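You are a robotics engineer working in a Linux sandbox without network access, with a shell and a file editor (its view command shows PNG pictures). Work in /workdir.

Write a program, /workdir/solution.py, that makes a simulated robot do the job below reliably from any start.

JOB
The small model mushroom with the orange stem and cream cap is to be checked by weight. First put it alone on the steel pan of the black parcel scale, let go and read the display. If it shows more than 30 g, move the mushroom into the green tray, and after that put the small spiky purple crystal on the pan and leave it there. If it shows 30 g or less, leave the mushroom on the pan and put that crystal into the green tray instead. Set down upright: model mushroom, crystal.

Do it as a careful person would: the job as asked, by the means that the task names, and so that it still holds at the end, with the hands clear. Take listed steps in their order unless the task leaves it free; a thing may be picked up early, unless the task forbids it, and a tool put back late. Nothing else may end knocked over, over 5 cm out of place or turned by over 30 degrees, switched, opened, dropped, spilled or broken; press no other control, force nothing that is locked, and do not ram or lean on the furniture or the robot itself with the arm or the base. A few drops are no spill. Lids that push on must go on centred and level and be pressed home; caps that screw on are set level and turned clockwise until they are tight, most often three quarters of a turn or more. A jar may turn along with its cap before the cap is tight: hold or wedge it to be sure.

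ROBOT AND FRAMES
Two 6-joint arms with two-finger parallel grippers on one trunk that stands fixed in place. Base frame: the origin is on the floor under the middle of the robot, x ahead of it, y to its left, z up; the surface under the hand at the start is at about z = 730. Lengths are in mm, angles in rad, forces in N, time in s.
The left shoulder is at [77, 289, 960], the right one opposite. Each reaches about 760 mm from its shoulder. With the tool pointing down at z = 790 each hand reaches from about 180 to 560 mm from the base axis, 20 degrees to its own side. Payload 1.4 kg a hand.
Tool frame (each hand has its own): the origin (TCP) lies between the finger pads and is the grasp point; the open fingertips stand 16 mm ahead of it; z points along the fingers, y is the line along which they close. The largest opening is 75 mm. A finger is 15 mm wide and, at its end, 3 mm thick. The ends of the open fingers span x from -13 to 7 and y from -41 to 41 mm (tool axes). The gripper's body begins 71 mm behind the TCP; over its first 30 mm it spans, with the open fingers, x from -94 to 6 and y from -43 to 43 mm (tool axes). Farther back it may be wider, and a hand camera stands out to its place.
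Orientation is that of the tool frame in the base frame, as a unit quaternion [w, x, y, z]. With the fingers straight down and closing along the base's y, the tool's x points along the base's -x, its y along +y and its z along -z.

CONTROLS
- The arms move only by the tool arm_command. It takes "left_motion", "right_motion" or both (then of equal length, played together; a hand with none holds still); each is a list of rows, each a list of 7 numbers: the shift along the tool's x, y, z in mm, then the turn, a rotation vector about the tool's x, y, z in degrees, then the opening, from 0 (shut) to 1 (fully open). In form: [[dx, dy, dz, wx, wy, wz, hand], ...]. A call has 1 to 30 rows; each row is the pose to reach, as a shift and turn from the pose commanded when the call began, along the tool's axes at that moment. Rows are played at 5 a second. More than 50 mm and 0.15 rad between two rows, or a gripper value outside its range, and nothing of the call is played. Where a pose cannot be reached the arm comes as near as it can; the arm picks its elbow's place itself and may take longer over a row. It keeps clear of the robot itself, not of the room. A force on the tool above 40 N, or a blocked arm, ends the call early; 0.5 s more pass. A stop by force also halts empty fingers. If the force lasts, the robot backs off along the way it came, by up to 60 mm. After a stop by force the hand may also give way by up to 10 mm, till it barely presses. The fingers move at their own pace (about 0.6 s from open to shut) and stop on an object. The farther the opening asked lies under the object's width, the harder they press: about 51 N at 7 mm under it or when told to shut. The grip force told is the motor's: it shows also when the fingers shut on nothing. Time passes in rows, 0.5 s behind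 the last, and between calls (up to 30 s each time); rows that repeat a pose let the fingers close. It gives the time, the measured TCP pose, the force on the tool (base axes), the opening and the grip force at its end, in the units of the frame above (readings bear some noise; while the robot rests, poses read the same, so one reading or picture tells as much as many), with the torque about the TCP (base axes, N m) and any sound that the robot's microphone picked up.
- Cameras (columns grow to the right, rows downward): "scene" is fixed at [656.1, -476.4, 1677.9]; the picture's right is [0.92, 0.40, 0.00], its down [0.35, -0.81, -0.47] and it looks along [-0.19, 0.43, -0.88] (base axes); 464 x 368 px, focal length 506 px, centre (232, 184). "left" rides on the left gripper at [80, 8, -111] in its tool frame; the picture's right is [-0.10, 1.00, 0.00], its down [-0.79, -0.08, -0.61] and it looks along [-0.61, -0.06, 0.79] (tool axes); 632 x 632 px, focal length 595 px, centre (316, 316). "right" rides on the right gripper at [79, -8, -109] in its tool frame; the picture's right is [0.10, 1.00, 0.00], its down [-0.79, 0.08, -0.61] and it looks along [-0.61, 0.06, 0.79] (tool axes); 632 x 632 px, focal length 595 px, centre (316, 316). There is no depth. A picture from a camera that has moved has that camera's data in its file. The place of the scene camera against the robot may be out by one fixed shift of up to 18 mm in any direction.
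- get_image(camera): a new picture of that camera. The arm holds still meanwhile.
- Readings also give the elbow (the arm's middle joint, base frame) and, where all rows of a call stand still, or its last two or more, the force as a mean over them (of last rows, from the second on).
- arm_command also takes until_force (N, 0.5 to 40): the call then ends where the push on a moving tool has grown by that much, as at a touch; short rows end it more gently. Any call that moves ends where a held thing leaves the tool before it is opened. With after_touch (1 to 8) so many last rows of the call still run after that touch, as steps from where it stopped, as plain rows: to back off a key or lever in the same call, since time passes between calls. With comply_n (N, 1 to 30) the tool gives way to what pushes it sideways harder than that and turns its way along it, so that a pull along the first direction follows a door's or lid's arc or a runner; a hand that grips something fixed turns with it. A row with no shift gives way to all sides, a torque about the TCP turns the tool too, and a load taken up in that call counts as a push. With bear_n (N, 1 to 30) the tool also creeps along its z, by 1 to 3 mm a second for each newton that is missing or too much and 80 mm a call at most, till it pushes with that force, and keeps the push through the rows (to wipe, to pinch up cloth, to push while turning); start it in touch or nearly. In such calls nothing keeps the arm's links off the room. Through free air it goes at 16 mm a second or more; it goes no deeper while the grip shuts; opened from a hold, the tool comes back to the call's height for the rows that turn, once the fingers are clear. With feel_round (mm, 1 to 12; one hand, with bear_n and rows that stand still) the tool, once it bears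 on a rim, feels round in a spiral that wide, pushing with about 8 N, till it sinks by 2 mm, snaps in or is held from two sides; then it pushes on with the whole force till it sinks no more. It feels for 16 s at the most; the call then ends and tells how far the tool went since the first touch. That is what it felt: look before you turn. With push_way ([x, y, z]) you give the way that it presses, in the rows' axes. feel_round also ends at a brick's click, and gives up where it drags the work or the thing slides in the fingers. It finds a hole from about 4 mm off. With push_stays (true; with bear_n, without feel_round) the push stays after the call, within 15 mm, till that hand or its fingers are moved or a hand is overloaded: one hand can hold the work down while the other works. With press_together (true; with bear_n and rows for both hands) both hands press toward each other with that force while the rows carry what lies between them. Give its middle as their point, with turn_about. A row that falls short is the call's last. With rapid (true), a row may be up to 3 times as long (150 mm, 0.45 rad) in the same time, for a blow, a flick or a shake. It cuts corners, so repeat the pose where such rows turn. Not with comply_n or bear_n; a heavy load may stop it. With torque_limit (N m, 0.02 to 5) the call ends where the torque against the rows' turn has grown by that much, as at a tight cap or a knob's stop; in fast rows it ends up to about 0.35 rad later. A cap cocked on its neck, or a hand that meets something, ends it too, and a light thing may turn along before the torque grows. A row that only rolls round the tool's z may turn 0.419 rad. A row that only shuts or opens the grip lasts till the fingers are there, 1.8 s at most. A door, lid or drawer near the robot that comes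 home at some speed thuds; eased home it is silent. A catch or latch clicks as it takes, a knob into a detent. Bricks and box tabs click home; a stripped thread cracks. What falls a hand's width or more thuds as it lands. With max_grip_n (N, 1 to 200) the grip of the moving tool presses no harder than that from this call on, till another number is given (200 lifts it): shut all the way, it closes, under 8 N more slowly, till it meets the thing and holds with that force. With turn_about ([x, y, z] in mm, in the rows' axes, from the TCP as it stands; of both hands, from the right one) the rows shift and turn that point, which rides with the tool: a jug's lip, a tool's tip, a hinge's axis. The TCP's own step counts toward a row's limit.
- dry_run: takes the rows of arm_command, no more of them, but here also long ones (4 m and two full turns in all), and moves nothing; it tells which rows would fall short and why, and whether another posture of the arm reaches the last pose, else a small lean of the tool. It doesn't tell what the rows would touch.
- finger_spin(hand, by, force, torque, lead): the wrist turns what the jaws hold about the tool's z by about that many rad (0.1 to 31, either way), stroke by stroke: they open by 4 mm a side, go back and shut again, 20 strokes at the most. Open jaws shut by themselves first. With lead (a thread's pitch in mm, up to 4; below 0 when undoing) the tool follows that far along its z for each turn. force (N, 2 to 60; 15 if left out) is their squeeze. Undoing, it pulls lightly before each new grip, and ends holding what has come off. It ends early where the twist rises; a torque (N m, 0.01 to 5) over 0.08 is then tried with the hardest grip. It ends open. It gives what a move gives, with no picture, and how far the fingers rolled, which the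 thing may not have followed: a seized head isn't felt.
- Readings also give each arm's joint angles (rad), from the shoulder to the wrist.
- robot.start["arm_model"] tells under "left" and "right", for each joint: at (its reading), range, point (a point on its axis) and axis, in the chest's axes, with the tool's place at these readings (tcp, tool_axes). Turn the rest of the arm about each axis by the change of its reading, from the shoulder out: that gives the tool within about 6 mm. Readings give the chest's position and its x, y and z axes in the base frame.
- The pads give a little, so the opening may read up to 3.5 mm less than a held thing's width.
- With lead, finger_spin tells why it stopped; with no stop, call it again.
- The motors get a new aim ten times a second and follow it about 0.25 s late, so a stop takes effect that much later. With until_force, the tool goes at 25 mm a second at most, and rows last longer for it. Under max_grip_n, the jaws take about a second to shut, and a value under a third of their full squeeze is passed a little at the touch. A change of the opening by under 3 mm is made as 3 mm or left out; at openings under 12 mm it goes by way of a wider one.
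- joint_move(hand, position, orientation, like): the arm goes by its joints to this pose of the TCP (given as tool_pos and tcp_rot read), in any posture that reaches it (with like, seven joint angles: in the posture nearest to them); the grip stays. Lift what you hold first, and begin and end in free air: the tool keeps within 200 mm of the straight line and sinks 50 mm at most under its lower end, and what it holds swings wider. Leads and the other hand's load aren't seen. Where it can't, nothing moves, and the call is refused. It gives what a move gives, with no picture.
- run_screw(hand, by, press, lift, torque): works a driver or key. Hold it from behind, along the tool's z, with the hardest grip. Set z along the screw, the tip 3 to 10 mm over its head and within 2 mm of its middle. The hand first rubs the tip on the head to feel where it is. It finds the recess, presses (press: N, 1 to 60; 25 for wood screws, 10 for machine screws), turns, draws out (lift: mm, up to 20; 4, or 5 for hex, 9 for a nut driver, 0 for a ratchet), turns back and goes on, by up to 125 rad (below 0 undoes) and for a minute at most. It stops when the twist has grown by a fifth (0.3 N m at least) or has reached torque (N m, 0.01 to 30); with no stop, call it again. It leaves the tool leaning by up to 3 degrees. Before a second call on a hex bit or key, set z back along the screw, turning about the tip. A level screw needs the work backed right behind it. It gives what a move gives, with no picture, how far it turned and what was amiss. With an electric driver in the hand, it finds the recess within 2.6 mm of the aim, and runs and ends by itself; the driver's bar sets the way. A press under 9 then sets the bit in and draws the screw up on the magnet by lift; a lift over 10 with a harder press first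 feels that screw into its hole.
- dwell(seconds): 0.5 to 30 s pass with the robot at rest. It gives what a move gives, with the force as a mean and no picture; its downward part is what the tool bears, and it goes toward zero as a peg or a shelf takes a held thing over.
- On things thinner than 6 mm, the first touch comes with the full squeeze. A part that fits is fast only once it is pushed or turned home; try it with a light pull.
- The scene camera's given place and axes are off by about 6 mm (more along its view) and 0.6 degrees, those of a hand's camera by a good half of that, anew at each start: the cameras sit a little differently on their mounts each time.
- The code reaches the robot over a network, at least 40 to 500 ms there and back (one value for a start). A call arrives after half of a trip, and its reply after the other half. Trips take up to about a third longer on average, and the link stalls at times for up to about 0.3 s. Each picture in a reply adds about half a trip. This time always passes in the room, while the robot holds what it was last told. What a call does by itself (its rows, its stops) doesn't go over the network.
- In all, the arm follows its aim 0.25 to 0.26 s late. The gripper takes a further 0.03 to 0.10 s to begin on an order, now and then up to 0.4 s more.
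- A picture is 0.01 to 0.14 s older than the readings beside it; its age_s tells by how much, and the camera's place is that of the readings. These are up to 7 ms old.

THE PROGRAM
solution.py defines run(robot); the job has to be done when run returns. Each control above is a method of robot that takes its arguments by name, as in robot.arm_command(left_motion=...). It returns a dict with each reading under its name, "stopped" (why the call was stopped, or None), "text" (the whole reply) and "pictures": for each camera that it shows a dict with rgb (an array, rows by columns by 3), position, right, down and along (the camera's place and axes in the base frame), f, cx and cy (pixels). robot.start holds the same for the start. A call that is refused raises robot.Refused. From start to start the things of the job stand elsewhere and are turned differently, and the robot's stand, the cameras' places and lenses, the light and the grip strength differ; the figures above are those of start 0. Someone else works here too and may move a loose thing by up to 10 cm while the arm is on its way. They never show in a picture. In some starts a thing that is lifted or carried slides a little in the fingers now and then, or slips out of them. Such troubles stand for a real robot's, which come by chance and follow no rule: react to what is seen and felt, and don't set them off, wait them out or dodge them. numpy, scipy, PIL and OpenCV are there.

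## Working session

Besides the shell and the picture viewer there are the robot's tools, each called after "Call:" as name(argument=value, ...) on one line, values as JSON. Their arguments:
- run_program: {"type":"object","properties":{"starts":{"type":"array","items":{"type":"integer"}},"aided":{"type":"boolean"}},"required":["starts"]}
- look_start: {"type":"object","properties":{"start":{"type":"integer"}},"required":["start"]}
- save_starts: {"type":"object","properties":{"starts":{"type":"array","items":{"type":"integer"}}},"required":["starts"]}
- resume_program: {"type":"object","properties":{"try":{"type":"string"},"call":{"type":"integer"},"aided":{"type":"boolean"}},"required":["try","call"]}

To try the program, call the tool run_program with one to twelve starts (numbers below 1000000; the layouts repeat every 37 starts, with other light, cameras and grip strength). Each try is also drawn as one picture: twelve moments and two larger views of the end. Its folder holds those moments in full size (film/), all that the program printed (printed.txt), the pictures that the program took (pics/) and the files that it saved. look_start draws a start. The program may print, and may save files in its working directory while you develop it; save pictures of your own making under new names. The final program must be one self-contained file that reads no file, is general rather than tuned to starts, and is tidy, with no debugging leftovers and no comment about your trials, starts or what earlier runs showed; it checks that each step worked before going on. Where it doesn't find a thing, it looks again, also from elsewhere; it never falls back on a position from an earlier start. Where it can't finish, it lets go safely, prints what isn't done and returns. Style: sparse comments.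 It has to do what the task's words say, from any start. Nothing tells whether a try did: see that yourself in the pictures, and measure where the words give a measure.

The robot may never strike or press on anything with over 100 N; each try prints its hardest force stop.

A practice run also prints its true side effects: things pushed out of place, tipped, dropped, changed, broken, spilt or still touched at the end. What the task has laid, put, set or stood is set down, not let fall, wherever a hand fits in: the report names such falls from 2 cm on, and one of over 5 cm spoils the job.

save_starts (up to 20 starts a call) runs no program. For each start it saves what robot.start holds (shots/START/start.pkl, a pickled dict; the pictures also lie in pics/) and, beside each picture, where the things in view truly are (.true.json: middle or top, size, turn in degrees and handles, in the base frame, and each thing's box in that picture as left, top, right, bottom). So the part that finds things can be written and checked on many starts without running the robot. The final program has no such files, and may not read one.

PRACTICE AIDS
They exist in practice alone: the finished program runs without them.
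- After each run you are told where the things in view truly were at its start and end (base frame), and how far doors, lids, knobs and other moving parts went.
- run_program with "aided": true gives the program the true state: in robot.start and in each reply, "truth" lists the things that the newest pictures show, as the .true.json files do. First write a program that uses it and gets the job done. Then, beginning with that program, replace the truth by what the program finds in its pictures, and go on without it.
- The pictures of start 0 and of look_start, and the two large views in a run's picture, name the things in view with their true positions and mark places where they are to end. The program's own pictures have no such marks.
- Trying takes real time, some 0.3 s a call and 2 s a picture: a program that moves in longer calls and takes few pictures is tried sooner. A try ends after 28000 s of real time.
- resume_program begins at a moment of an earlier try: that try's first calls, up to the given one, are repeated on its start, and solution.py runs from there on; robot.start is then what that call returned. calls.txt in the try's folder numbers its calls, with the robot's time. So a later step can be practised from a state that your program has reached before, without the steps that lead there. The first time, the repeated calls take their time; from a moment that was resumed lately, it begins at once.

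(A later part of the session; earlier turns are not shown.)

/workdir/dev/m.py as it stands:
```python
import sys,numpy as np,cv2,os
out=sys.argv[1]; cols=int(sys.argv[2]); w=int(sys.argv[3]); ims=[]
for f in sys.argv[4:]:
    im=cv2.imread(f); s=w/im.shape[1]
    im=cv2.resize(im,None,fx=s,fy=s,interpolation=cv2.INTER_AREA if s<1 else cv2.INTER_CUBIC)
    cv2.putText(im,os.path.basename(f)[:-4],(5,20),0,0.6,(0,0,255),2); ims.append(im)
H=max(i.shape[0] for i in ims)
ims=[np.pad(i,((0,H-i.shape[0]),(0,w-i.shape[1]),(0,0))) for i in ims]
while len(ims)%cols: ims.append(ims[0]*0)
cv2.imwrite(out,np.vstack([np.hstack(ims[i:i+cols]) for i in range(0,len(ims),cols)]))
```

View /workdir/runs/059_start467/film.png

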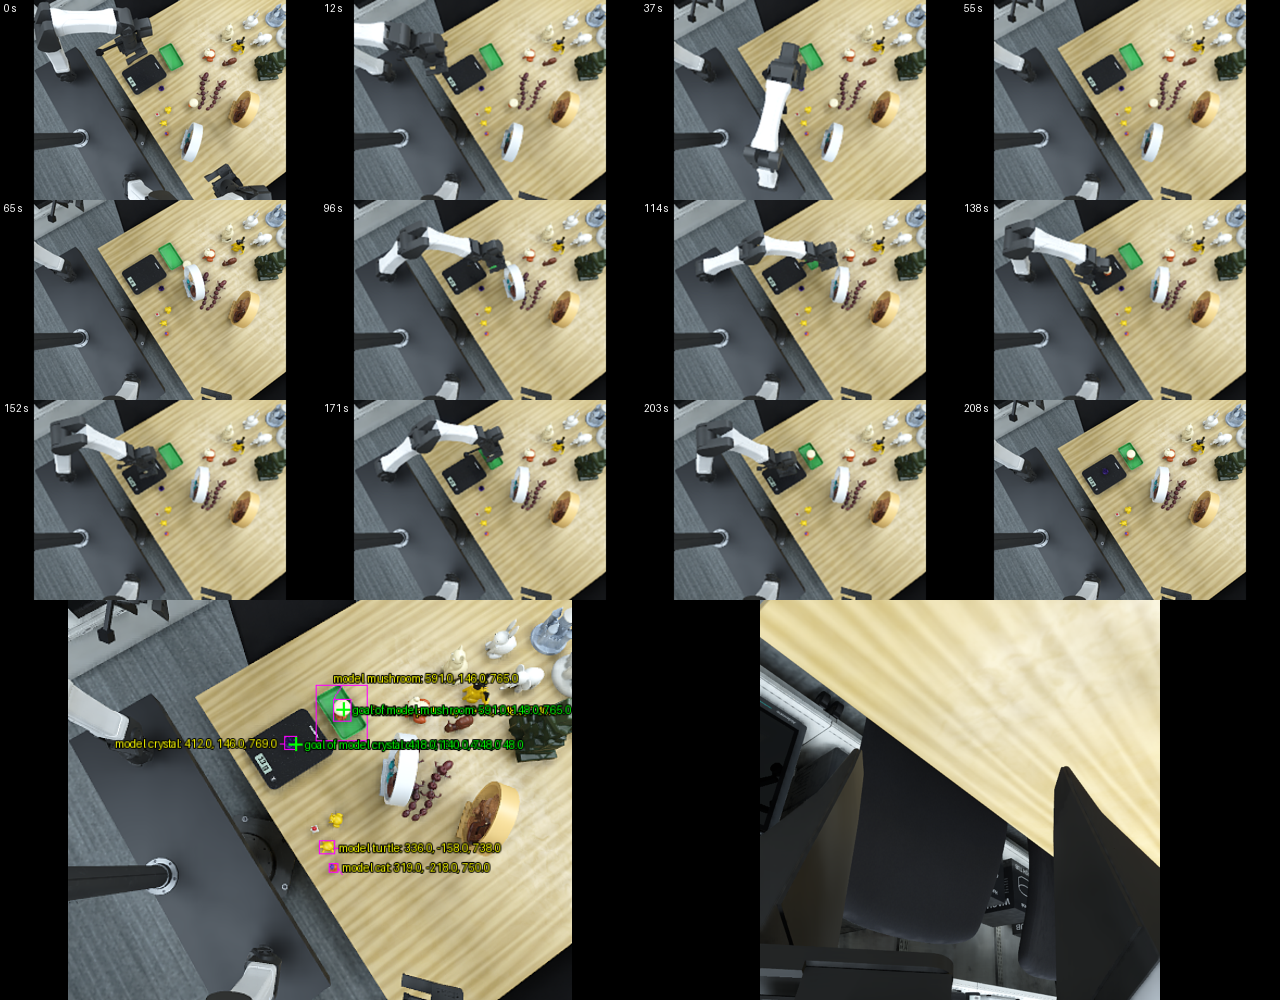

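View /workdir/runs/059_start473/film.png

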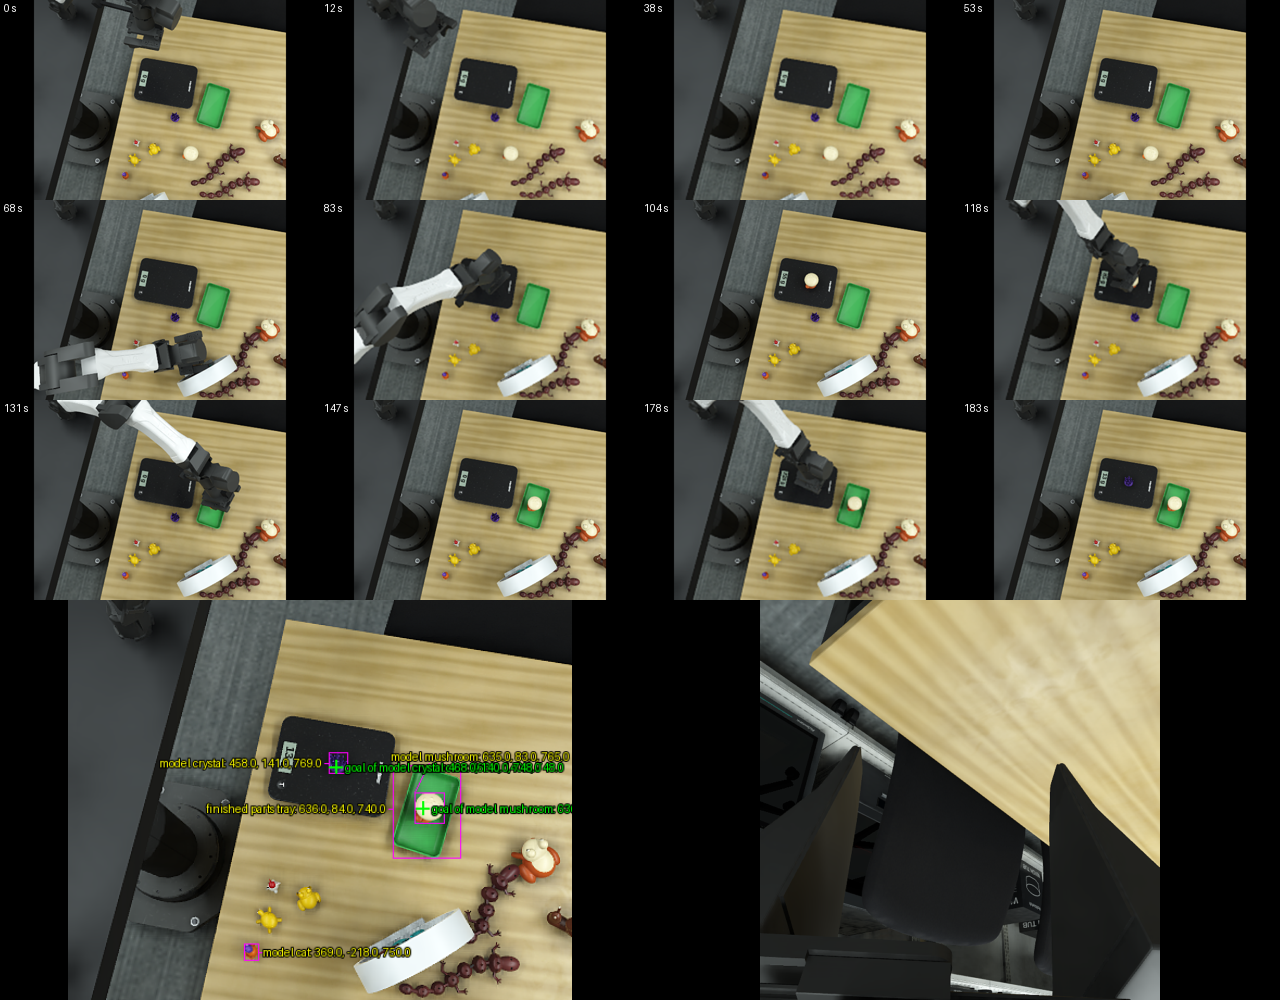

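```bash
cd /workdir; cat src/1_base.py src/2_view.py
```

```text
"""Weighs the model mushroom on the parcel scale, then sorts it and the crystal by the reading.

Places are kept in the scene camera's frame (mm), and each arm is registered to it on the scale.
A tool state is [x, y, z, heading, bank, tilt]; a positive tilt points the fingers forward.
"""

from collections import namedtuple
from contextlib import suppress
from dataclasses import dataclass
from itertools import product

import cv2
import numpy as np
from numpy.linalg import norm
from scipy import ndimage
from scipy.optimize import least_squares, minimize
from scipy.sparse.csgraph import dijkstra
from scipy.spatial.transform import Rotation

UP = np.array([0.0, 0.0, 1.0])
TABLE = 730.0
PAN = TABLE + 18
TRAY_FLOOR = TABLE + 4
TRAY_RIM = TABLE + 20
OVERHEAD = TABLE + 280
CARRY = TABLE + 42
OPEN, AJAR = 75.0, 66.0
SCALE_SIZE = (219, 169)
TRAY_SIZE = (160, 90)
PAN_SIZE = (140, 146)
PAN_MIDDLE = 18
DISPLAY_MIDDLE = -86
TARE_BUTTON = (-86, -55, PAN)
TRUNK_FRONT, TRUNK_TOP = 150, 920
DEEP_SEAT, TIP_SEAT = np.array([-12.0, 0, -7]), np.array([-6.0, 0, 3])
LIMIT_G = 30
GRIP_N = 25
REGRIP_COST = 6
GOOD_FIT, FAIR_FIT = 1.38, 1.12


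class Trouble(Exception):
    """A step did not work."""


class Turned(Trouble):
    """Seen from close by, the thing lies another way than the grip was planned for."""


# ---------------------------------------------------------------- geometry

def turn(vector):
    return cv2.Rodrigues(np.asarray(vector, float))[0]


def rotation_vector(rot):
    return Rotation.from_matrix(rot).as_rotvec()


def wrap(angles):
    return (angles + np.pi) % (2 * np.pi) - np.pi


def excess(value, limit, step):
    return (np.maximum(value - limit, 0) / step) ** 2


def clearance(aside, over):
    """Signed distance from a block, given how far a point lies beside it and over its top."""
    return np.hypot(np.maximum(aside, 0), np.maximum(over, 0)) + np.minimum(np.maximum(aside, over), 0)


def crowding(gaps, *limits):
    """Cost of the least gap; each limit is a wanted gap and the shortfall that costs 1."""
    least = gaps.min(axis=-1)
    return sum(excess(-least, -wanted, step) for wanted, step in limits)


def unit(vector):
    return vector / norm(vector)


def level(heading):
    return np.stack([np.cos(heading), np.sin(heading), np.zeros_like(heading)], -1)


def angle(a, b):
    return np.arctan2(norm(np.cross(a, b)), a @ b)


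def swing(a, b):
    """Rotation vector that turns direction a into direction b."""
    axis = np.cross(a, b)
    return axis / (norm(axis) + 1e-12) * angle(a, b)


def frames(states):
    angles = states[..., 3:].reshape(-1, 3) * [1, 1, -1]
    rot = Rotation.from_euler("ZXY", angles).as_matrix() * [-1, 1, -1]
    return rot.reshape(states.shape[:-1] + (3, 3))


def state_of(point, rot):
    return np.r_[point, Rotation.from_matrix(rot * [-1, 1, -1]).as_euler("ZXY") * [1, 1, -1]]


def moved(states, shift):
    states = np.array(states, float)
    states[..., :3] += shift
    return states


def span(a, b):
    return np.maximum(norm((a - b)[..., :3], axis=-1), 280 * norm((a - b)[..., 3:], axis=-1))


def slab(size, corner, z):
    way = level(np.radians(np.add.outer([0, 90, 180, 270], np.linspace(0.01, 89.99, 6)).ravel()))
    return np.sign(way) * (np.array([*size, 0]) / 2 - corner) + corner * way + z * UP


def lathe(profile, sides=32):
    way = level(np.linspace(0, 2 * np.pi, sides, endpoint=False))
    return np.vstack([radius * way + z * UP for radius, z in profile])


def spheroid(radius, half_height, z):
    angles = np.linspace(np.arcsin(max(-0.995, -z / half_height)), 1.47, 15)
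    return lathe(zip(radius * np.cos(angles), z + half_height * np.sin(angles)), 40)


class Place(namedtuple("Place", "x y yaw")):
    """Where a flat-bottomed thing stands."""

    def to_room(self, points):
        return np.asarray(points, float) @ turn(UP * self.yaw).T + [self.x, self.y, 0]

    def to_own(self, points):
        return (points - [self.x, self.y, 0]) @ turn(UP * self.yaw)

    def beyond(self, points, size):
        over = np.abs(self.to_own(points)[..., :2]) - np.array(size) / 2
        return clearance(over[..., 0], over[..., 1])


Pose = namedtuple("Pose", "foot axis")
Load = namedtuple("Load", "kind pose bias")


@dataclass(eq=False)
class Kind:
    """A thing's shape round its own axis, and how it is gripped."""

    name: str
    colour: str
    foot: np.ndarray
    body: list
    cap: np.ndarray
    radius: float
    height: float
    lying_slope: float
    grip: float
    opening: float
    widths: tuple
    rise: float
    slant: float

    def envelope(self, pose, spare=0.0):
        return posed(lathe([(self.radius + spare, -spare), (self.radius + spare, self.height + spare)], 8), pose)


MUSHROOM = Kind(
    "mushroom", "orange", foot=spheroid(19.5, 5, 2), cap=spheroid(25.2, 14, 46),
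    body=[lathe([(9.5, 5), (7.5, 36)]), lathe([(8, 33), (17.5, 36)])],
    radius=25, height=61, lying_slope=0.1, grip=45, opening=75, widths=(30, 58), rise=56, slant=0.2)
CRYSTAL = Kind(
    "crystal", "purple", foot=spheroid(15.6, 4.5, 3), cap=None, body=[lathe([(10, 5), (15, 22), (5, 39)])],
    radius=17, height=42, lying_slope=-0.06, grip=22, opening=54, widths=(8, 39), rise=50, slant=0.0)

SCALE_SHAPE = slab(SCALE_SIZE, 20, PAN - 0.5)
TRAY_SHAPE = np.vstack([slab(TRAY_SIZE, 11, TRAY_RIM), slab((151, 81), 11, TABLE + 6)])
RING_RADIUS, RING_WIDTH, RING_MIDDLE = 95, 50, TABLE + 103
RING_SHAPE = lathe([(RING_RADIUS, -RING_WIDTH / 2), (RING_RADIUS, RING_WIDTH / 2)])[:, [0, 2, 1]] + RING_MIDDLE * UP


def posed(shape, pose):
    return shape @ turn(swing(UP, pose.axis)).T + pose.foot


def grip_point(kind, pose):
    return pose.foot + kind.grip * pose.axis


def stands(pose):
    return angle(pose.axis, UP) < 0.6


def lying_axes(kind, count):
    return level(np.arange(count) * 2 * np.pi / count) * np.cos(kind.lying_slope) + np.sin(kind.lying_slope) * UP


def settled_axis(kind, pose):
    """The axis of the thing standing or lying flat, unless it clearly leans on something."""
    if stands(pose):
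        return UP
    flat = unit(unit(pose.axis * [1, 1, 0]) + kind.lying_slope * UP)
    return flat if angle(flat, pose.axis) < 0.25 else pose.axis


def resting(kind, point, axis):
    """The pose with this axis on a surface, at a point of it."""
    lowest = posed(np.vstack([kind.foot, *kind.body]), Pose(np.zeros(3), axis))[:, 2].min()
    return Pose(point - lowest * UP, axis)


def seated(kind, pose, states):
    """These states, shifted so that the thing lies in the middle of the pads, as deep as the surface allows."""
    seat = DEEP_SEAT if kind is MUSHROOM and stands(pose) else TIP_SEAT
    return moved(states, grip_point(kind, pose) - frames(states) @ seat - states[..., :3])


def stand_off(kind, states):
    """States above and behind these grips, with the fingers over the thing's top and all of it in view."""
    back = kind.rise * np.tan(np.clip(states[..., 5:] + kind.slant, -0.3, 0.98))
    aside = kind.rise * np.tan(states[..., 4:5])
    return moved(states, kind.rise * UP - back * level(states[..., 3]) - aside * level(states[..., 3] + np.pi / 2))


# ---------------------------------------------------------------- pictures

def morph(mask, operation, radius):
    kernel = cv2.getStructuringElement(cv2.MORPH_ELLIPSE, (2 * radius + 1, 2 * radius + 1))
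    return cv2.morphologyEx(mask.astype(np.uint8), operation, kernel) > 0


def contours(mask, least=0):
    found = cv2.findContours(mask.astype(np.uint8), cv2.RETR_EXTERNAL, cv2.CHAIN_APPROX_NONE)[0]
    return sorted((c[:, 0] for c in found if cv2.contourArea(c) >= least), key=cv2.contourArea, reverse=True)


def hull(pixels):
    return cv2.convexHull(pixels.astype(np.float32), returnPoints=False)[:, 0]


def paint(canvas, pixels, value=1):
    corners = np.clip(pixels[hull(pixels)], -4000, 4000)
    cv2.fillConvexPoly(canvas, np.round(corners * 8).astype(np.int32), value, shift=3)
    return canvas


def outward(corners):
    sides = np.roll(corners, -1, axis=0) - corners
    return sides[:, ::-1] * [1, -1] / (norm(sides, axis=1, keepdims=True) + 1e-9)


def outside(pixels, probes):
    """Signed distance of the probes from the convex outline of the pixels."""
    corners = pixels[hull(pixels)]
    normals = outward(corners)
    return (probes @ normals.T - np.sum(normals * corners, axis=1)).max(axis=1)


def sample(image, pixels, fill=0.0):
    return cv2.remap(image.astype(np.float32), pixels.astype(np.float32), None, cv2.INTER_LINEAR, borderValue=fill)


def unhidden(pixels):
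    """How many pixels a point lies inside the part of a hand picture that open fingers leave free."""
    u, v = pixels[..., 0], pixels[..., 1]
    ahead = np.minimum(np.minimum(u, 631 - u), 225 - v)
    between = np.minimum(np.minimum(u - 190, 445 - u), 495 - v)
    return np.minimum(v, np.maximum(ahead, between))


class View:
    """A picture with its camera. Colours are taken relative to the wood of the table."""

    def __init__(self, picture, wood=None):
        self.rgb = np.ascontiguousarray(picture["rgb"], np.uint8)
        self.position = np.array(picture["position"], float)
        self.rot = Rotation.from_matrix(np.array([picture[k] for k in ("right", "down", "along")]).T).as_matrix()
        self.f = picture["f"]
        self.centre = np.array([picture["cx"], picture["cy"]]) - 0.5
        self.smooth = cv2.GaussianBlur(self.rgb.astype(np.float32), (0, 0), 0.8)
        log = np.log(self.smooth + 10)
        tan = cv2.inRange(cv2.cvtColor(self.rgb, cv2.COLOR_RGB2HSV), (13, 40, 70), (33, 160, 255)) > 0
        if wood is None or tan.mean() > 0.12:
            wood = np.median(log[tan] if tan.any() else log.reshape(-1, 3), axis=0)
        self.reference = wood
        log -= wood
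        self.light = light = log[..., 1]
        red, blue = log[..., 0] - light, log[..., 2] - light
        self.wood = (abs(red - 0.02) < 0.13) & (abs(blue + 0.08) < 0.28) & (light > -1.2)
        self.grey = (abs(red + 0.12) < 0.18) & (abs(blue - 0.39) < 0.22)
        self.dark = self.grey & (light < -0.5)
        self.white = self.grey & (blue > 0.26) & (light > -0.15)
        self.cream = (abs(red + 0.08) < 0.11) & (abs(blue - 0.22) < 0.13) & (light > 0.05)
        self.burnt_out = self.smooth[..., 1] > 250
        self.green = (red < -0.35) & (blue < 0.12) & (light > -1.5)
        self.purple = (blue > 0.6) & (red > -0.05) & (blue - red > 0.45)
        self.orange = (red > 0.36) & (blue < 0.02)

    def project(self, points):
        local = (points - self.position) @ self.rot
        return self.f * local[..., :2] / np.maximum(local[..., 2:], 5) + self.centre

    def ray(self, pixels):
        flat = (np.asarray(pixels, float) - self.centre) / self.f
        return np.concatenate([flat, np.ones_like(flat[..., :1])], axis=-1) @ self.rot.T

    def on_plane(self, pixels, z):
        rays = self.ray(pixels)
        return self.position + rays * (z - self.position[2]) / np.minimum(rays[..., 2:], -1e-3)

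    def blank(self):
        return np.zeros(self.light.shape, np.uint8)

    def table(self):
        patches = contours(morph(self.wood, cv2.MORPH_OPEN, 3), 2500)
        return paint(self.blank(), np.vstack(patches)) > 0 if patches else self.blank() > 0

    def covered(self, shapes):
        canvas = self.blank()
        for shape in shapes:
            paint(canvas, self.project(shape))
        return canvas > 0

    def margin(self):
        return unhidden(np.moveaxis(np.indices(self.light.shape)[::-1], 0, -1))

    def lit(self, points):
        return sample(self.light, self.project(points)[None], -2).mean() > -0.7

    def footprints(self, mask, z):
        return [self.on_plane(c, z)[:, :2].astype(np.float32) for c in contours(mask, 12)]


# ---------------------------------------------------------------- finding things from above

def find_box(view, mask, size, z):
    """Place of the box that a patch of the mask shows; one end of it may lie outside the picture."""
    for outline in contours(mask, 400):
        middle, sides, degrees = cv2.minAreaRect(np.float32(view.on_plane(outline, z)[:, :2]))
        place = Place(*middle, np.radians(degrees + (0 if sides[0] > sides[1] else 90)))
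        missing = np.subtract(size, sorted(sides, reverse=True))
        cut = outline[np.any((outline == 0) | (outline + 1 == mask.shape[::-1]), axis=1)]
        if len(cut) and 0 < missing[0] < 0.4 * size[0]:
            way = np.sign(place.to_own(view.on_plane(cut.mean(axis=0), z))[0])
            place = Place(*place.to_room([way * missing[0] / 2, 0, 0])[:2], place.yaw)
            missing[0] = 0
        patch, drawn = cv2.fillPoly(view.blank(), [outline], 1) > 0, view.covered([place.to_room(slab(size, 15, z))])
        if abs(missing).max() < 13 and np.sum(patch ^ drawn) < 0.16 * patch.sum():
            return place
    return None


def find_tray(view):
    return find_box(view, morph(view.green, cv2.MORPH_CLOSE, 1), TRAY_SIZE, TRAY_RIM - 4)


def find_scale(view):
    """Place of the scale, which is dark unless it mirrors a lamp."""
    grey = view.grey & morph(view.table(), cv2.MORPH_ERODE, 2)
    for mask in (grey & view.dark, grey & ~view.wood, grey):
        mask = morph(ndimage.binary_fill_holes(morph(mask, cv2.MORPH_CLOSE, 1)), cv2.MORPH_OPEN, 5)
        place = find_box(view, mask, SCALE_SIZE, PAN)
        if place is not None:
            return facing([view], place)
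    return None


def facing(views, scale):
    """The scale's place with x pointing away from the display, taken to face the robot unless seen otherwise."""
    window = slab((16, 50), 7, PAN) + [DISPLAY_MIDDLE, 0, 0]
    both = sorted((scale, scale._replace(yaw=scale.yaw - np.pi)), key=lambda place: -np.cos(place.yaw))
    return max(both, key=lambda place: any(view.lit(place.to_room(window)) for view in views))


def shifted(view, shape, others, colour=None):
    """Whether table shows where the shape should be, or its colour shows well outside it."""
    inside = view.covered([shape])
    bare = view.wood & morph(inside, cv2.MORPH_ERODE, 3) & ~view.covered(others)
    around = morph(inside, cv2.MORPH_DILATE, 30) & ~morph(inside, cv2.MORPH_DILATE, 4)
    stray = 0 if colour is None else np.sum(colour & around)
    return bare.sum() + stray > 0.06 * inside.sum()


def spot(view, kind):
    """Grip points of the blobs in a picture from above that may be this thing standing, likeliest first."""
    z = TABLE + kind.grip + 3
    found = []
    if kind is CRYSTAL:
        for outline in view.footprints(morph(view.purple, cv2.MORPH_CLOSE, 1), z):
            found.append((0.7 * abs(np.log(cv2.contourArea(cv2.convexHull(outline)) / 620)), outline))
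    else:
        ground = cv2.medianBlur(view.rgb[..., 2].copy(), int(view.f / 16) * 2 + 1)
        caps = morph((view.cream | view.burnt_out) & (view.smooth[..., 2] > 1.24 * ground), cv2.MORPH_OPEN, 2)
        stems = view.on_plane(np.argwhere(view.orange)[:, ::-1], z)[:, :2]
        for outline in view.footprints(caps, z):
            middle, sides, _ = cv2.minAreaRect(outline)
            pixel = norm(np.r_[middle, z] - view.position) / view.f
            stem = pixel ** 2 * np.sum(norm(stems - middle, axis=1) < 62)
            ragged = abs(cv2.contourArea(outline) / (np.pi / 4 * sides[0] * sides[1]) - 1)
            flaw = np.sum(abs(np.sort(sides) + 2 * pixel - [51.5, 53.5])) / 25
            found.append((flaw + 2 * ragged + max(0, stem - 700) / 1000, outline))
    found.sort(key=lambda item: item[0])
    return [np.r_[cv2.minAreaRect(outline)[0], z] for flaw, outline in found if flaw < 0.7]


def find_outline(views, shape, near, least):
    """Place where the shape covers most of each view's mask and least of its table; the views are weighted."""
    maps, seeds = [], []
    for view, mask, weight in views:
        mask = morph(mask, cv2.MORPH_OPEN, 3)
        wood = view.wood.astype(np.uint8)
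        for outline in contours(mask, 150)[:3]:
            paint(wood, outline, 0)
            seeds.append(view.on_plane(outline.mean(axis=0), np.percentile(shape[:, 2], 60))[:2])
        votes = cv2.resize(np.float32(mask) - wood, None, fx=0.5, fy=0.5, interpolation=cv2.INTER_AREA)
        maps.append((view, votes * weight * (2 * norm(view.position - near) / view.f) ** 2))

    def cost(x):
        placed = Place(x[0], x[1], x[2] / 100).to_room(shape)
        covers = (paint(np.zeros(m.shape, np.uint8), v.project(placed) / 2 - 0.25) for v, m in maps)
        return -sum(float(m[c > 0].sum()) for c, (_, m) in zip(covers, maps))

    steps = (-70, -35, 0, 35, 70)
    starts = [np.array([x + dx, y + dy, yaw]) for x, y in seeds if norm([x, y] - near[:2]) < 420
              for dx in steps for dy in steps for yaw in range(0, 314, 35)]
    fits = [minimize(cost, x, method="Nelder-Mead",
                     options={"initial_simplex": x + 25 * np.eye(4, 3), "xatol": 0.7, "fatol": 20})
            for x in sorted(starts, key=cost)[:8]]
    best = min(fits, key=lambda fit: fit.fun, default=None)
    return Place(best.x[0], best.x[1], best.x[2] / 100) if best is not None and best.fun < -least else None


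# ---------------------------------------------------------------- measuring with a hand camera

def finger_tip(view, expected):
    u, v = np.round(expected).astype(int)
    labels, _ = ndimage.label(((view.light < -0.6) & ~view.orange)[v - 40:v + 70, u - 65:u + 65])
    finger = labels == np.bincount(labels[-1], minlength=2)[1:].argmax() + 1
    widths = finger.sum(axis=1)
    top = np.argmax(widths >= 3)
    if 3 <= top <= 80 and 13 < widths[top + 10] < 30 and 28 < widths[top + 25] < 48:
        return np.array([u - 65 + np.nonzero(finger[top + 3])[0].mean(), v - 40 + top])
    return None


def register(view, pivot, spread, places, plays):
    """Fits the camera to the outlines of the scale and the tray, whose places may be off by about plays mm.

    Each column of spread is a shift and a turn about the pivot that one unit of error gives.
    Returns the errors, their covariance and the two places.
    """
    position, rot = view.position, view.rot

    def border(mask):
        edge = mask & ~morph(mask, cv2.MORPH_ERODE, 1) & morph(view.wood, cv2.MORPH_DILATE, 4)
        pixels = np.argwhere(edge)[::2, ::-1].astype(float)
        return pixels[unhidden(pixels) > 2]

    def nudged(x):
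        return [Place(*row) for row in places + np.outer(plays, [1, 1, 0.005]) * x[-6:].reshape(2, 3)]

    def misses(x, edges):
        error = spread @ x[:-6]
        skew = turn(error[3:])
        view.position, view.rot = pivot + skew @ (position - pivot) + error[:3], skew @ rot
        shapes = map(Place.to_room, nudged(x), (SCALE_SHAPE, TRAY_SHAPE))
        return [outside(view.project(shape), pixels) + 1.1 for shape, pixels in zip(shapes, edges)]

    def residuals(x, edges, width):
        off = np.concatenate(misses(x, edges)) / width
        return np.r_[0.5 * off / np.sqrt(1 + off ** 2), x]

    borders = [border(morph(view.grey, cv2.MORPH_OPEN, 3)), border(morph(view.green, cv2.MORPH_OPEN, 2))]
    doubtful = [unit(row) for row in spread[3:] if norm(row) > 0.025]
    fits = []
    for x in [0 * spread[0]] + [sign * row for row in doubtful for sign in (1, -1)]:
        x = np.r_[x, np.zeros(6)]
        for width in (25, 10, 4, 1.5):
            close = [pixels[abs(off) < 3 * width] for pixels, off in zip(borders, misses(x, borders))]
            fit = least_squares(residuals, x, args=(close, width), max_nfev=12)
            x = fit.x
        fits.append(([int(np.sum(abs(off) < 2)) for off in misses(x, borders)], x, fit.jac))
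    hits, x, slopes = max(fits, key=lambda item: sum(item[0]) - 2 * item[1] @ item[1])
    view.position, view.rot = position, rot
    if (hits[0] if doubtful else sum(hits)) < 120 or norm(x) > 6:
        return None
    return x[:-6], np.linalg.inv(slopes.T @ slopes)[:-6, :-6], nudged(x)


def match_blob(view, kind, outline, axis):
    """Pose with this axis whose silhouette covers the blob, and how well it does."""
    size = np.ptp(outline, axis=0).max()
    low = np.maximum(outline.min(axis=0) - 0.5 * size, 0)
    high = np.minimum(outline.max(axis=0) + 0.5 * size, view.light.shape[::-1])
    zoom = 56 / size
    blob = np.zeros(np.ceil((high - low) * zoom).astype(int)[::-1], np.uint8)
    cv2.fillPoly(blob, [np.round((outline - low) * zoom * 8).astype(np.int32)], 1, shift=3)
    middle = np.argwhere(blob).mean(axis=0)[::-1]
    aim, depth = low + middle / zoom, view.f * zoom * np.sqrt(1000 / blob.sum())
    for _ in range(4):
        pose = Pose(view.position + view.ray(aim) * depth - 14 * axis, axis)
        drawn = np.zeros_like(blob)
        parts = [(shape, 1) for shape in (kind.foot, *kind.body)]
        if kind.cap is not None and (view.position - pose.foot) @ axis > 20:
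            parts.append((kind.cap, 0))
        for shape, value in parts:
            paint(drawn, (view.project(posed(shape, pose)) - low) * zoom, value)
        if drawn.sum() < 30:
            return 0.0, pose
        aim = aim + (middle - np.argwhere(drawn).mean(axis=0)[::-1]) / zoom
        depth *= np.sqrt(drawn.sum() / blob.sum())
    return (drawn & blob).sum() / (drawn | blob).sum(), pose


def rim(view, shape, pose):
    """Points of the shape on its silhouette, their pixels and their outward normals."""
    pixels = view.project(posed(shape, pose))
    order = hull(pixels)
    normals = outward(pixels[order])
    normals += np.roll(normals, 1, axis=0)
    return shape[order], pixels[order], normals / (norm(normals, axis=1, keepdims=True) + 1e-9)


def contrast(view, pixels, normals, step):
    change = sample(view.smooth, pixels + step * normals, np.nan) - sample(view.smooth, pixels - step * normals, np.nan)
    return np.nan_to_num(norm(change, axis=-1))


def find_edges(view, shape, pose, reach, mask):
    _, pixels, normals = rim(view, shape, pose)
    steps = np.arange(-reach, reach + 0.1, 0.5)
    normals = normals[:, None]
    probes = pixels[:, None] + normals * steps[:, None]
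    strength = contrast(view, probes, normals, 1) * np.exp(-0.5 * (steps / reach) ** 2)
    if mask is not None:
        strength *= (sample(mask, probes - 3 * normals) > 0.5) & (sample(mask, probes + 3.5 * normals) < 0.5)
    clear = strength.max(axis=1) > 7
    return probes[np.arange(len(probes)), strength.argmax(axis=1)][clear]


def lean_to_cap(view, kind, pose, slack):
    """Leans the pose so that the cap's outline lies on the strongest edges."""
    points, _, normals = rim(view, kind.cap, pose)
    grid = np.linspace(-1, 1, 25) * (2 + kind.grip * slack)
    shifts = np.stack(np.meshgrid(grid, grid, 2 * grid[::3]), axis=-1).reshape(-1, 3)
    shifts = shifts @ (turn(swing(view.rot[:, 2], unit(grip_point(kind, pose) - view.position))) @ view.rot).T
    pixels = view.project(posed(points, pose) + shifts[:, None])
    score = np.sqrt(np.minimum(contrast(view, pixels, normals, 2), 50)).mean(axis=1)
    shift = shifts[np.argmax(score - 0.01 * (shifts @ pose.axis) ** 2)]
    return Pose(pose.foot + shift, pose.axis)


def support(view, shape, pose, edges, tolerance):
    """The share of the shape's outline that has an edge on it."""
    _, pixels, _ = rim(view, shape, pose)
    return np.sum(abs(outside(pixels, edges)) < tolerance) / len(pixels)


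def refine(view, kind, pose, slack):
    """Fits the outlines of foot and cap, and tells how well they fit. The axis may change by about slack (rad)."""
    mask, expected = getattr(view, kind.colour), pose.axis
    across = turn(swing(UP, expected))[:, :2]

    def pose_of(x):
        return Pose(x[:3], unit(expected + across @ x[3:]))

    def residuals(x, parts, start):
        off = np.concatenate([outside(view.project(posed(shape, pose_of(x))), edges) for shape, edges in parts])
        return np.r_[off / (1 + off ** 2) ** 0.4, x[3:] / slack * 2, (x[:3] - start) / 10]

    def fit(parts, start):
        x = np.r_[start.foot, start.axis @ across / (start.axis @ expected)]
        scales = [1, 1, 1, 0.02, 0.02]
        return pose_of(least_squares(residuals, x, args=(parts, start.foot), x_scale=scales, max_nfev=15).x)

    zoom = view.f / norm(pose.foot - view.position)
    for reach in (4, 2):
        pose = fit([(kind.foot, find_edges(view, kind.foot, pose, max(4, reach * zoom), mask))], pose)
    cap_pose = lean_to_cap(view, kind, pose, slack) if kind.cap is not None else None
    for reach in (1.5, 0.8):
        parts = [(kind.foot, find_edges(view, kind.foot, pose, max(3, reach * zoom), mask))]
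        if kind.cap is not None:
            parts.append((kind.cap, find_edges(view, kind.cap, cap_pose, max(3, reach * zoom), None)))
        pose = cap_pose = fit(parts, pose)
    shares = np.array([support(view, shape, pose, edges, 0.5 + 0.25 * zoom) for shape, edges in parts])
    return 1 / np.mean(1 / (shares + 0.01)), pose


def trimmed(view, kind, outline, pose):
    """The part of the blob near this pose, without the side shoot or what joins it from behind."""
    spare = int(min(4 * view.f / norm(pose.foot - view.position), 30))
    near = morph(view.covered(posed(shape, pose) for shape in (kind.foot, *kind.body)), cv2.MORPH_DILATE, spare)
    blob = cv2.fillPoly(view.blank(), [outline], 1) > 0
    return contours(morph(blob & near, cv2.MORPH_OPEN, spare // 4), 150)[:1]


def fit_blob(view, kind, outline, guess, slack):
    """Score and pose of the best fit to the blob with about the guessed axis."""
    def scored(part, axis):
        overlap, pose = match_blob(view, kind, part, axis)
        quality, pose = refine(view, kind, pose, slack) if overlap > 0.55 else (0.0, pose)
        return overlap + quality, pose

    fits = [scored(outline, guess.axis)]
    if fits[0][0] < GOOD_FIT and kind.cap is not None:
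        fits += [scored(part, pose.axis) for pose in (guess, fits[0][1]) for part in trimmed(view, kind, outline, pose)]
    return max(fits, key=lambda fit: fit[0])


def sightings(view, kind, expected, within, slack, other_axes):
    """Scores and poses of all that looks like this thing within reach of the expected pose in a hand picture."""
    found = []
    least = 200 * (view.f / (norm(expected.foot - view.position) + within)) ** 2
    for outline in contours(morph(getattr(view, kind.colour), cv2.MORPH_CLOSE, 2), max(least, 150))[:8]:
        if norm(np.cross(unit(view.ray(outline.mean(axis=0))), expected.foot - view.position)) > within + 25:
            continue
        if kind.cap is None:
            outline = outline[hull(outline)]
        fits = [fit_blob(view, kind, outline, expected, slack)]
        if fits[0][0] < GOOD_FIT:
            matches = sorted((match_blob(view, kind, outline, axis) for axis in other_axes), key=lambda m: -m[0])
            others = (fit_blob(view, kind, outline, pose, 0.25) for _, pose in matches[:3])
            fits += [(score - 0.15, pose) for score, pose in others]
        found.append(max(fits, key=lambda fit: fit[0]))
    return [(score, pose) for score, pose in found if score > FAIR_FIT]


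# ---------------------------------------------------------------- the display

DIGITS = """
@GLYPHS@
"""
GLYPHS = [
    cv2.resize(np.float32([[".:+#".index(c) for c in row] for row in rows]), (44, 64), interpolation=cv2.INTER_CUBIC)
    for rows in zip(*(line.split() for line in DIGITS.strip().splitlines()))]


def display_face(view, scale):
    """The display window, upright and 240 by 96 pixels, or None where it is not wholly seen."""
    ahead, left = np.meshgrid(np.arange(36, -23, -0.25), np.arange(52, -52, -0.25), indexing="ij")
    points = scale.to_room(np.stack([ahead + DISPLAY_MIDDLE, left, np.full_like(left, PAN)], axis=-1))
    patch = cv2.GaussianBlur(sample(view.rgb[..., 1], view.project(points)), (0, 0), 1)
    dark, bright = np.percentile(patch, [30, 93])
    for outline in contours(patch > (dark + bright) / 2, 18000):
        corners = np.float32([outline[np.argmax(outline @ way)] for way in ((-1, -1), (1, -1), (1, 1), (-1, 1))])
        sides = norm(corners - np.roll(corners, -1, axis=0), axis=1)
        if np.allclose(sides, [243, 96, 243, 96], rtol=0.12):
            warp = cv2.getPerspectiveTransform(corners, np.float32([[0, 0], [239, 0], [239, 95], [0, 95]]))
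            return cv2.warpPerspective(patch, warp, (240, 96))
    return None


def read_face(face):
    """The grams shown. The text is centred, so its width tells the number of digits."""
    paper = cv2.blur(np.percentile(face[4:-4], 95, axis=0)[None].astype(np.float32), (31, 1))
    ink = 1 - np.float32(face) / np.maximum(paper, 1)
    columns = np.nonzero(np.sum(ink[8:-8, 6:-6] > 0.55 * np.percentile(ink, 97), axis=0) > 2)[0]
    if len(columns) == 0:
        return None
    count = int(round((np.ptp(columns) - 66) / 45))
    if not 1 <= count <= 3:
        return None
    zoom = 1.057 if count < 3 else 1.0
    grams = 0
    for i in range(count):
        middle = 120 + 44 * zoom * (i - 0.3 - count / 2)
        warp = np.float32([[zoom, 0, middle - 27.5 * zoom], [0, zoom, 43 - 36.5 * zoom]])
        cell = cv2.warpAffine(ink, warp, (56, 74), flags=cv2.WARP_INVERSE_MAP | cv2.INTER_LINEAR)
        scores = [cv2.matchTemplate(cell, glyph, cv2.TM_CCOEFF_NORMED).max() for glyph in GLYPHS]
        second, best = np.sort(scores)[-2:]
        if best < 0.8 or best - second < 0.03:
            return None
        grams = 10 * grams + int(np.argmax(scores))
    return grams
```

```bash
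cd /workdir; ls -t dev | head -70; cat dev/build.py; head -60 runs/059_start467/calls.txt | tail -30; ls runs/059_start467/pics/*.png | head -30; ls runs/059_start473/pics/*.png | head -30
```

```text
src_v8
final_058.py
main.py
names.py
e42.py
e41.py
e40.py
e39.py
src_v7
final_052.py
skew.py
resume.py
dbg.py
e37.py
src_v6
e38.py
final_047.py
src_v5
solution_dbg_041.py
e36.py
e35.py
e24.py
blind.py
e34.py
e33.py
src_v4
e32.py
e31.py
e30.py
other.py
e29.py
e28.py
e27.py
e26.py
e25.py
src_v3
e23.py
e22.py
e21.py
e20.py
after.sh
topple.py
e19.py
e18.py
e17.py
e16.py
src_v2
pic.py
e15.py
light.py
slides.py
e14.py
e13.py
src_v1
e12.py
e11.py
all.pkl
e10.py
e9.py
e8.py
e7.py
e6.py
lg.sh
ed.py
e5.py
e4.py
e3.py
e2.py
e_scene.py
build.py
import glob,sys
s=''.join(open(f).read() for f in sorted(glob.glob('/workdir/src/*.py'))).replace('@GLYPHS@',open('/workdir/dev/glyphs.txt').read()).rstrip()+'\n'
open('/workdir/dev/main.py','w').write(s)
for a in sys.argv[1:]:
    if a!='final': s+='\n\n'+open(f'/workdir/dev/{a}.py').read()
if sys.argv[1:]: open('/workdir/solution.py','w').write(s)
31 39.8 s arm_command
32 39.9 s get_image
33 42.9 s arm_command
34 42.9 s get_image
35 46.3 s arm_command
36 46.3 s get_image
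37 48.9 s arm_command
38 49.0 s get_image
39 51.5 s arm_command
40 51.5 s get_image
41 54.9 s arm_command
42 55.0 s get_image
43 58.7 s arm_command
44 59.5 s joint_move
45 60.7 s arm_command
46 64.5 s arm_command
47 64.5 s get_image
48 67.8 s arm_command
49 67.9 s get_image
50 72.0 s arm_command
51 72.1 s get_image
52 76.0 s arm_command
53 76.0 s get_image
54 80.3 s arm_command
55 80.3 s get_image
56 87.9 s arm_command
57 92.1 s arm_command
58 92.1 s get_image
59 96.4 s arm_command
60 96.4 s get_image
runs/059_start467/pics/000_left.png
runs/059_start467/pics/000_right.png
runs/059_start467/pics/000_scene.png
runs/059_start467/pics/002_left.png
runs/059_start467/pics/005_right.png
runs/059_start467/pics/006_scene.png
runs/059_start467/pics/008_left.png
runs/059_start467/pics/010_left.png
runs/059_start467/pics/013_left.png
runs/059_start467/pics/015_left.png
runs/059_start467/pics/018_left.png
runs/059_start467/pics/022_right.png
runs/059_start467/pics/024_right.png
runs/059_start467/pics/026_right.png
runs/059_start467/pics/029_right.png
runs/059_start467/pics/031_right.png
runs/059_start467/pics/033_right.png
runs/059_start467/pics/036_right.png
runs/059_start467/pics/038_right.png
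runs/059_start467/pics/041_right.png
runs/059_start467/pics/043_right.png
runs/059_start467/pics/046_right.png
runs/059_start467/pics/048_right.png
runs/059_start467/pics/051_scene.png
runs/059_start467/pics/057_scene.png
runs/059_start467/pics/059_right.png
runs/059_start467/pics/062_right.png
runs/059_start467/pics/064_right.png
runs/059_start467/pics/067_right.png
runs/059_start467/pics/071_left.png
runs/059_start473/pics/000_left.png
runs/059_start473/pics/000_right.png
runs/059_start473/pics/000_scene.png
runs/059_start473/pics/002_left.png
runs/059_start473/pics/005_right.png
runs/059_start473/pics/006_scene.png
runs/059_start473/pics/008_left.png
runs/059_start473/pics/010_left.png
runs/059_start473/pics/013_left.png
runs/059_start473/pics/015_left.png
runs/059_start473/pics/017_left.png
runs/059_start473/pics/020_left.png
runs/059_start473/pics/024_right.png
runs/059_start473/pics/026_right.png
runs/059_start473/pics/028_right.png
runs/059_start473/pics/031_right.png
runs/059_start473/pics/033_right.png
runs/059_start473/pics/036_right.png
runs/059_start473/pics/038_right.png
runs/059_start473/pics/041_right.png
runs/059_start473/pics/043_right.png
runs/059_start473/pics/046_scene.png
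runs/059_start473/pics/048_right.png
runs/059_start473/pics/051_right.png
runs/059_start473/pics/056_right.png
runs/059_start473/pics/062_right.png
runs/059_start473/pics/063_scene.png
runs/059_start473/pics/064_right.png
runs/059_start473/pics/067_right.png
runs/059_start473/pics/070_right.png
```

```bash
cd /workdir; ls dev | tr '\n' ' '; echo; cat dev/dbg.py; cat dev/ed.py; cat dev/pic.py; cat dev/lg.sh; df -h /workdir | tail -1; nproc
```

```text
NOTES.md after.sh all.pkl base0.py base1.py blind.py build.py dbg.py e10.py e11.py e12.py e13.py e14.py e15.py e16.py e17.py e18.py e19.py e2.py e20.py e21.py e22.py e23.py e24.py e25.py e26.py e27.py e28.py e29.py e3.py e30.py e31.py e32.py e33.py e34.py e35.py e36.py e37.py e38.py e39.py e4.py e40.py e41.py e42.py e5.py e6.py e7.py e8.py e9.py e_scene.py ed.py final_047.py final_052.py final_058.py glyphs.py glyphs.txt kin.py lcd.pkl lg.sh light.py m.py main.py mont.py names.py other.py pic.py resume.py skew.py slides.py solution_dbg_041.py src_v1 src_v2 src_v3 src_v4 src_v5 src_v6 src_v7 src_v8 summ.py t1.py t2.py t3.py t4.py t5.py t6.py topple.py vis0.py 
# ---- development wrapper
import pickle, time, traceback
np.set_printoptions(precision=1, suppress=True, linewidth=200)
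_F = None; _T = {}; _S = dict(t=0, n=0, pic=0)
def log(*a):
    print('%5.1f #%d' % (_S['t'], _S['n']), *a, file=_F, flush=True)
def st(s): return np.r_[s[:3], np.degrees(s[3:])]
def ps(p): return None if p is None else (p.foot, np.degrees(p.axis[:2]))
def tru(k):
    t = _T.get('model ' + k.name); return t and (t['centre'], t['tilt'], t.get('yaw'))
class _Spy:
    def __init__(s, r): s.r = r; s.start = r.start; s.Refused = r.Refused; s.note(r.start)
    def note(s, r):
        _S['t'] = r.get('time_s', _S['t'])
        for t in (r.get('truth') or [])[::-1]:
            o = _T.get(t['name']); _T[t['name']] = t
            if o and 'centre' in t and t['name'] not in ('model mushroom', 'model crystal', 'jointed lizard') and 130 > norm(np.subtract(o['centre'], t['centre'])) > 0.9: log('MOVED', t['name'], o['centre'], t['centre'])
        return r
    def arm_command(s, **k):
        _S['n'] += 1; r = s.note(s.r.arm_command(**k))
        if r['stopped']: log('STOPPED', r['stopped'])
        if 'hear' in r['text'] or 'sound' in r['text']: log('SOUND', [l for l in r['text'].splitlines() if 'hear' in l or 'sound' in l])
        return r
    def joint_move(s, **k):
        _S['n'] += 1; log('JOINT_MOVE'); return s.note(s.r.joint_move(**k))
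    def get_image(s, **k):
        _S['n'] += 1; return s.note(s.r.get_image(**k))
def _wrap(owner, name, fmt):
    f = owner[name] if isinstance(owner, dict) else getattr(owner, name)
    def g(*a, **k):
        try: r = f(*a, **k)
        except Trouble as e:
            log(name, 'TROUBLE', e); raise
        log(name, *fmt(r, *a, **k)); return r
    if isinstance(owner, dict): owner[name] = g
    else: setattr(owner, name, g)
G = globals()
_wrap(Arm, 'follow', lambda r, a, w, p: (a.side[0], 'to', st(w[-1]), 'err', st(a.state - w[-1]), 'lead', a.aim[0] - a.point, 'w', a.width))
_wrap(Arm, 'route', lambda r, a, g: (st(r[0]), st(r[1]), 'cost', a.cost(np.linspace(np.array([a.state, r[0], r[1]]), np.array(r), 16)).max(0)))
_wrap(Arm, 'nudge', lambda r, a, d: (d, a.state[:3]))
_wrap(Arm, 'grip', lambda r, a, o: (o, a.width, a.state[:3]))
_wrap(Job, 'survey', lambda r, j: (np.array(j.room.scale), np.array(j.room.tray), [(_T[n]['centre'], _T[n]['yaw']) for n in ('parcel scale', 'finished parts tray') if n in _T]))
_wrap(Job, 'calibrate', lambda r, j, a, p: (a.side, p, np.array(j.room.scale), np.array(j.room.tray), 'eye', len(a.tips), a.true_eye() - a.eye))
_al = Arm.align
def _align(a, *k):
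    s = a.state; r = _al(a, *k); log('align', a.side, r, st(a.state - s), np.degrees(a.errors[:6]), a.errors[6:]); return r
Arm.align = _align
_wrap(Arm, 'correct_height', lambda r, a, d: (round(d, 1),))
_wrap(Job, 'measure', lambda r, j, v, k, e, w: (k.name, ps(r), 'exp', e.foot, 'true', tru(k)))
_wrap(Job, 'check_hold', lambda r, j, a: ('grip in tool', grip_point(*a.load[:2]), 'axis', np.degrees(frames(a.state) @ a.load[1].axis)[:2], 'foot', a.state[:3] + frames(a.state) @ a.load[1].foot, 'true', tru(a.load[0])))
_wrap(Job, 'candidates', lambda r, j, v, k: (k.name, [p.foot for p in r]))
for _n in ('pick', 'place', 'locate', 'bring'): _wrap(Job, _n, lambda *a, **k: ('ok',))
_wrap(G, 'find_outline', lambda r, *a: (r, r and np.array(r) * [1, 1, 57.3] - np.array(_S['job'].room.scale or (0, 0, 0)) * [1, 1, 0] - [0, -455, 38],))
_wrap(G, 'read_face', lambda r, f: (r,))
_wrap(G, 'display_face', lambda r, *a: (r is not None,))
_wrap(G, 'cheapest_move', lambda r, *a: (round(r[0], 1), r[1] and (r[1].arm.side, st(r[1].pick), st(r[1].drop))))
_run = run; _Job = Job.__init__
def _init(s, r): _Job(s, r); _S['job'] = s
Job.__init__ = _init
def run(robot):
    global _F
    _F = open('log.txt', 'w'); t0 = time.process_time()
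    try: _run(_Spy(robot))
    except Exception: traceback.print_exc(file=_F); print(traceback.format_exc()[-600:])
    room = _S['job'].room
    if room.layers:
        im = np.full(room.GRID.shape, 255, np.uint8)
        for (d, top), c in zip(room.layers, (120, 0)): im[d == 0] = c
        for sh in room.things(0) + [room.scale.to_room(SCALE_SHAPE), room.tray.to_room(TRAY_SHAPE)] + ([room.ring.to_room(RING_SHAPE)] if room.ring else []):
            p = ((sh - room.GRID[0, 0])[:, 1::-1] / 4); cv2.polylines(im, [np.int32(p[hull(p)])], True, (0, 0, 255))
        cv2.imwrite('map.png', im[::-1, ::-1])
    log('cpu', time.process_time() - t0); _F.close()
class F:
    def __init__(s,p): s.p='/workdir/'+p; s.s=open(s.p).read()
    def __enter__(s): return s
    def __exit__(s,t,*a):
        if t is None: open(s.p,'w').write(s.s)
    def r(s,a,b):
        assert s.s.count(a)==1,(s.s.count(a),a); s.s=s.s.replace(a,b)
    def between(s,a,b,new):
        i=s.s.index(a); j=s.s.index(b,i+1) if b else len(s.s); s.s=s.s[:i]+new+s.s[j:]
import sys,glob
def pic(d,n):
    calls=[int(l.split()[0]) for l in open(d+'/calls.txt') if 'get_image' in l]
    fs=sorted(glob.glob(d+'/pics/*.png'))[-len(calls):]
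    return dict(zip(calls[-len(fs):],fs))[min(c for c in calls if c>=n)]
if __name__=='__main__': print(*[pic(sys.argv[1],int(n)) for n in sys.argv[2:]])
#!/bin/bash
# usage: lg.sh pattern dirs...
p="$1"; shift
for d in "$@"; do echo "== $d"; sed 's/array//g; s/np.float64//g; s/  */ /g; s/[()]//g; s/\[ /[/g' $d/log.txt | grep -E "$p" | cut -c1-${W:-200}; done
/dev/vda        252G  8.3G   73G  11% /
2
```

```bash
cd /workdir; A=runs/059_start467/pics; B=runs/059_start473/pics; python3 dev/m.py /tmp/m.png 4 400 $A/006_scene.png $A/043_right.png $A/046_right.png $A/048_right.png $B/006_scene.png $B/038_right.png $B/041_right.png $B/043_right.png
```

```text
(no output)
```

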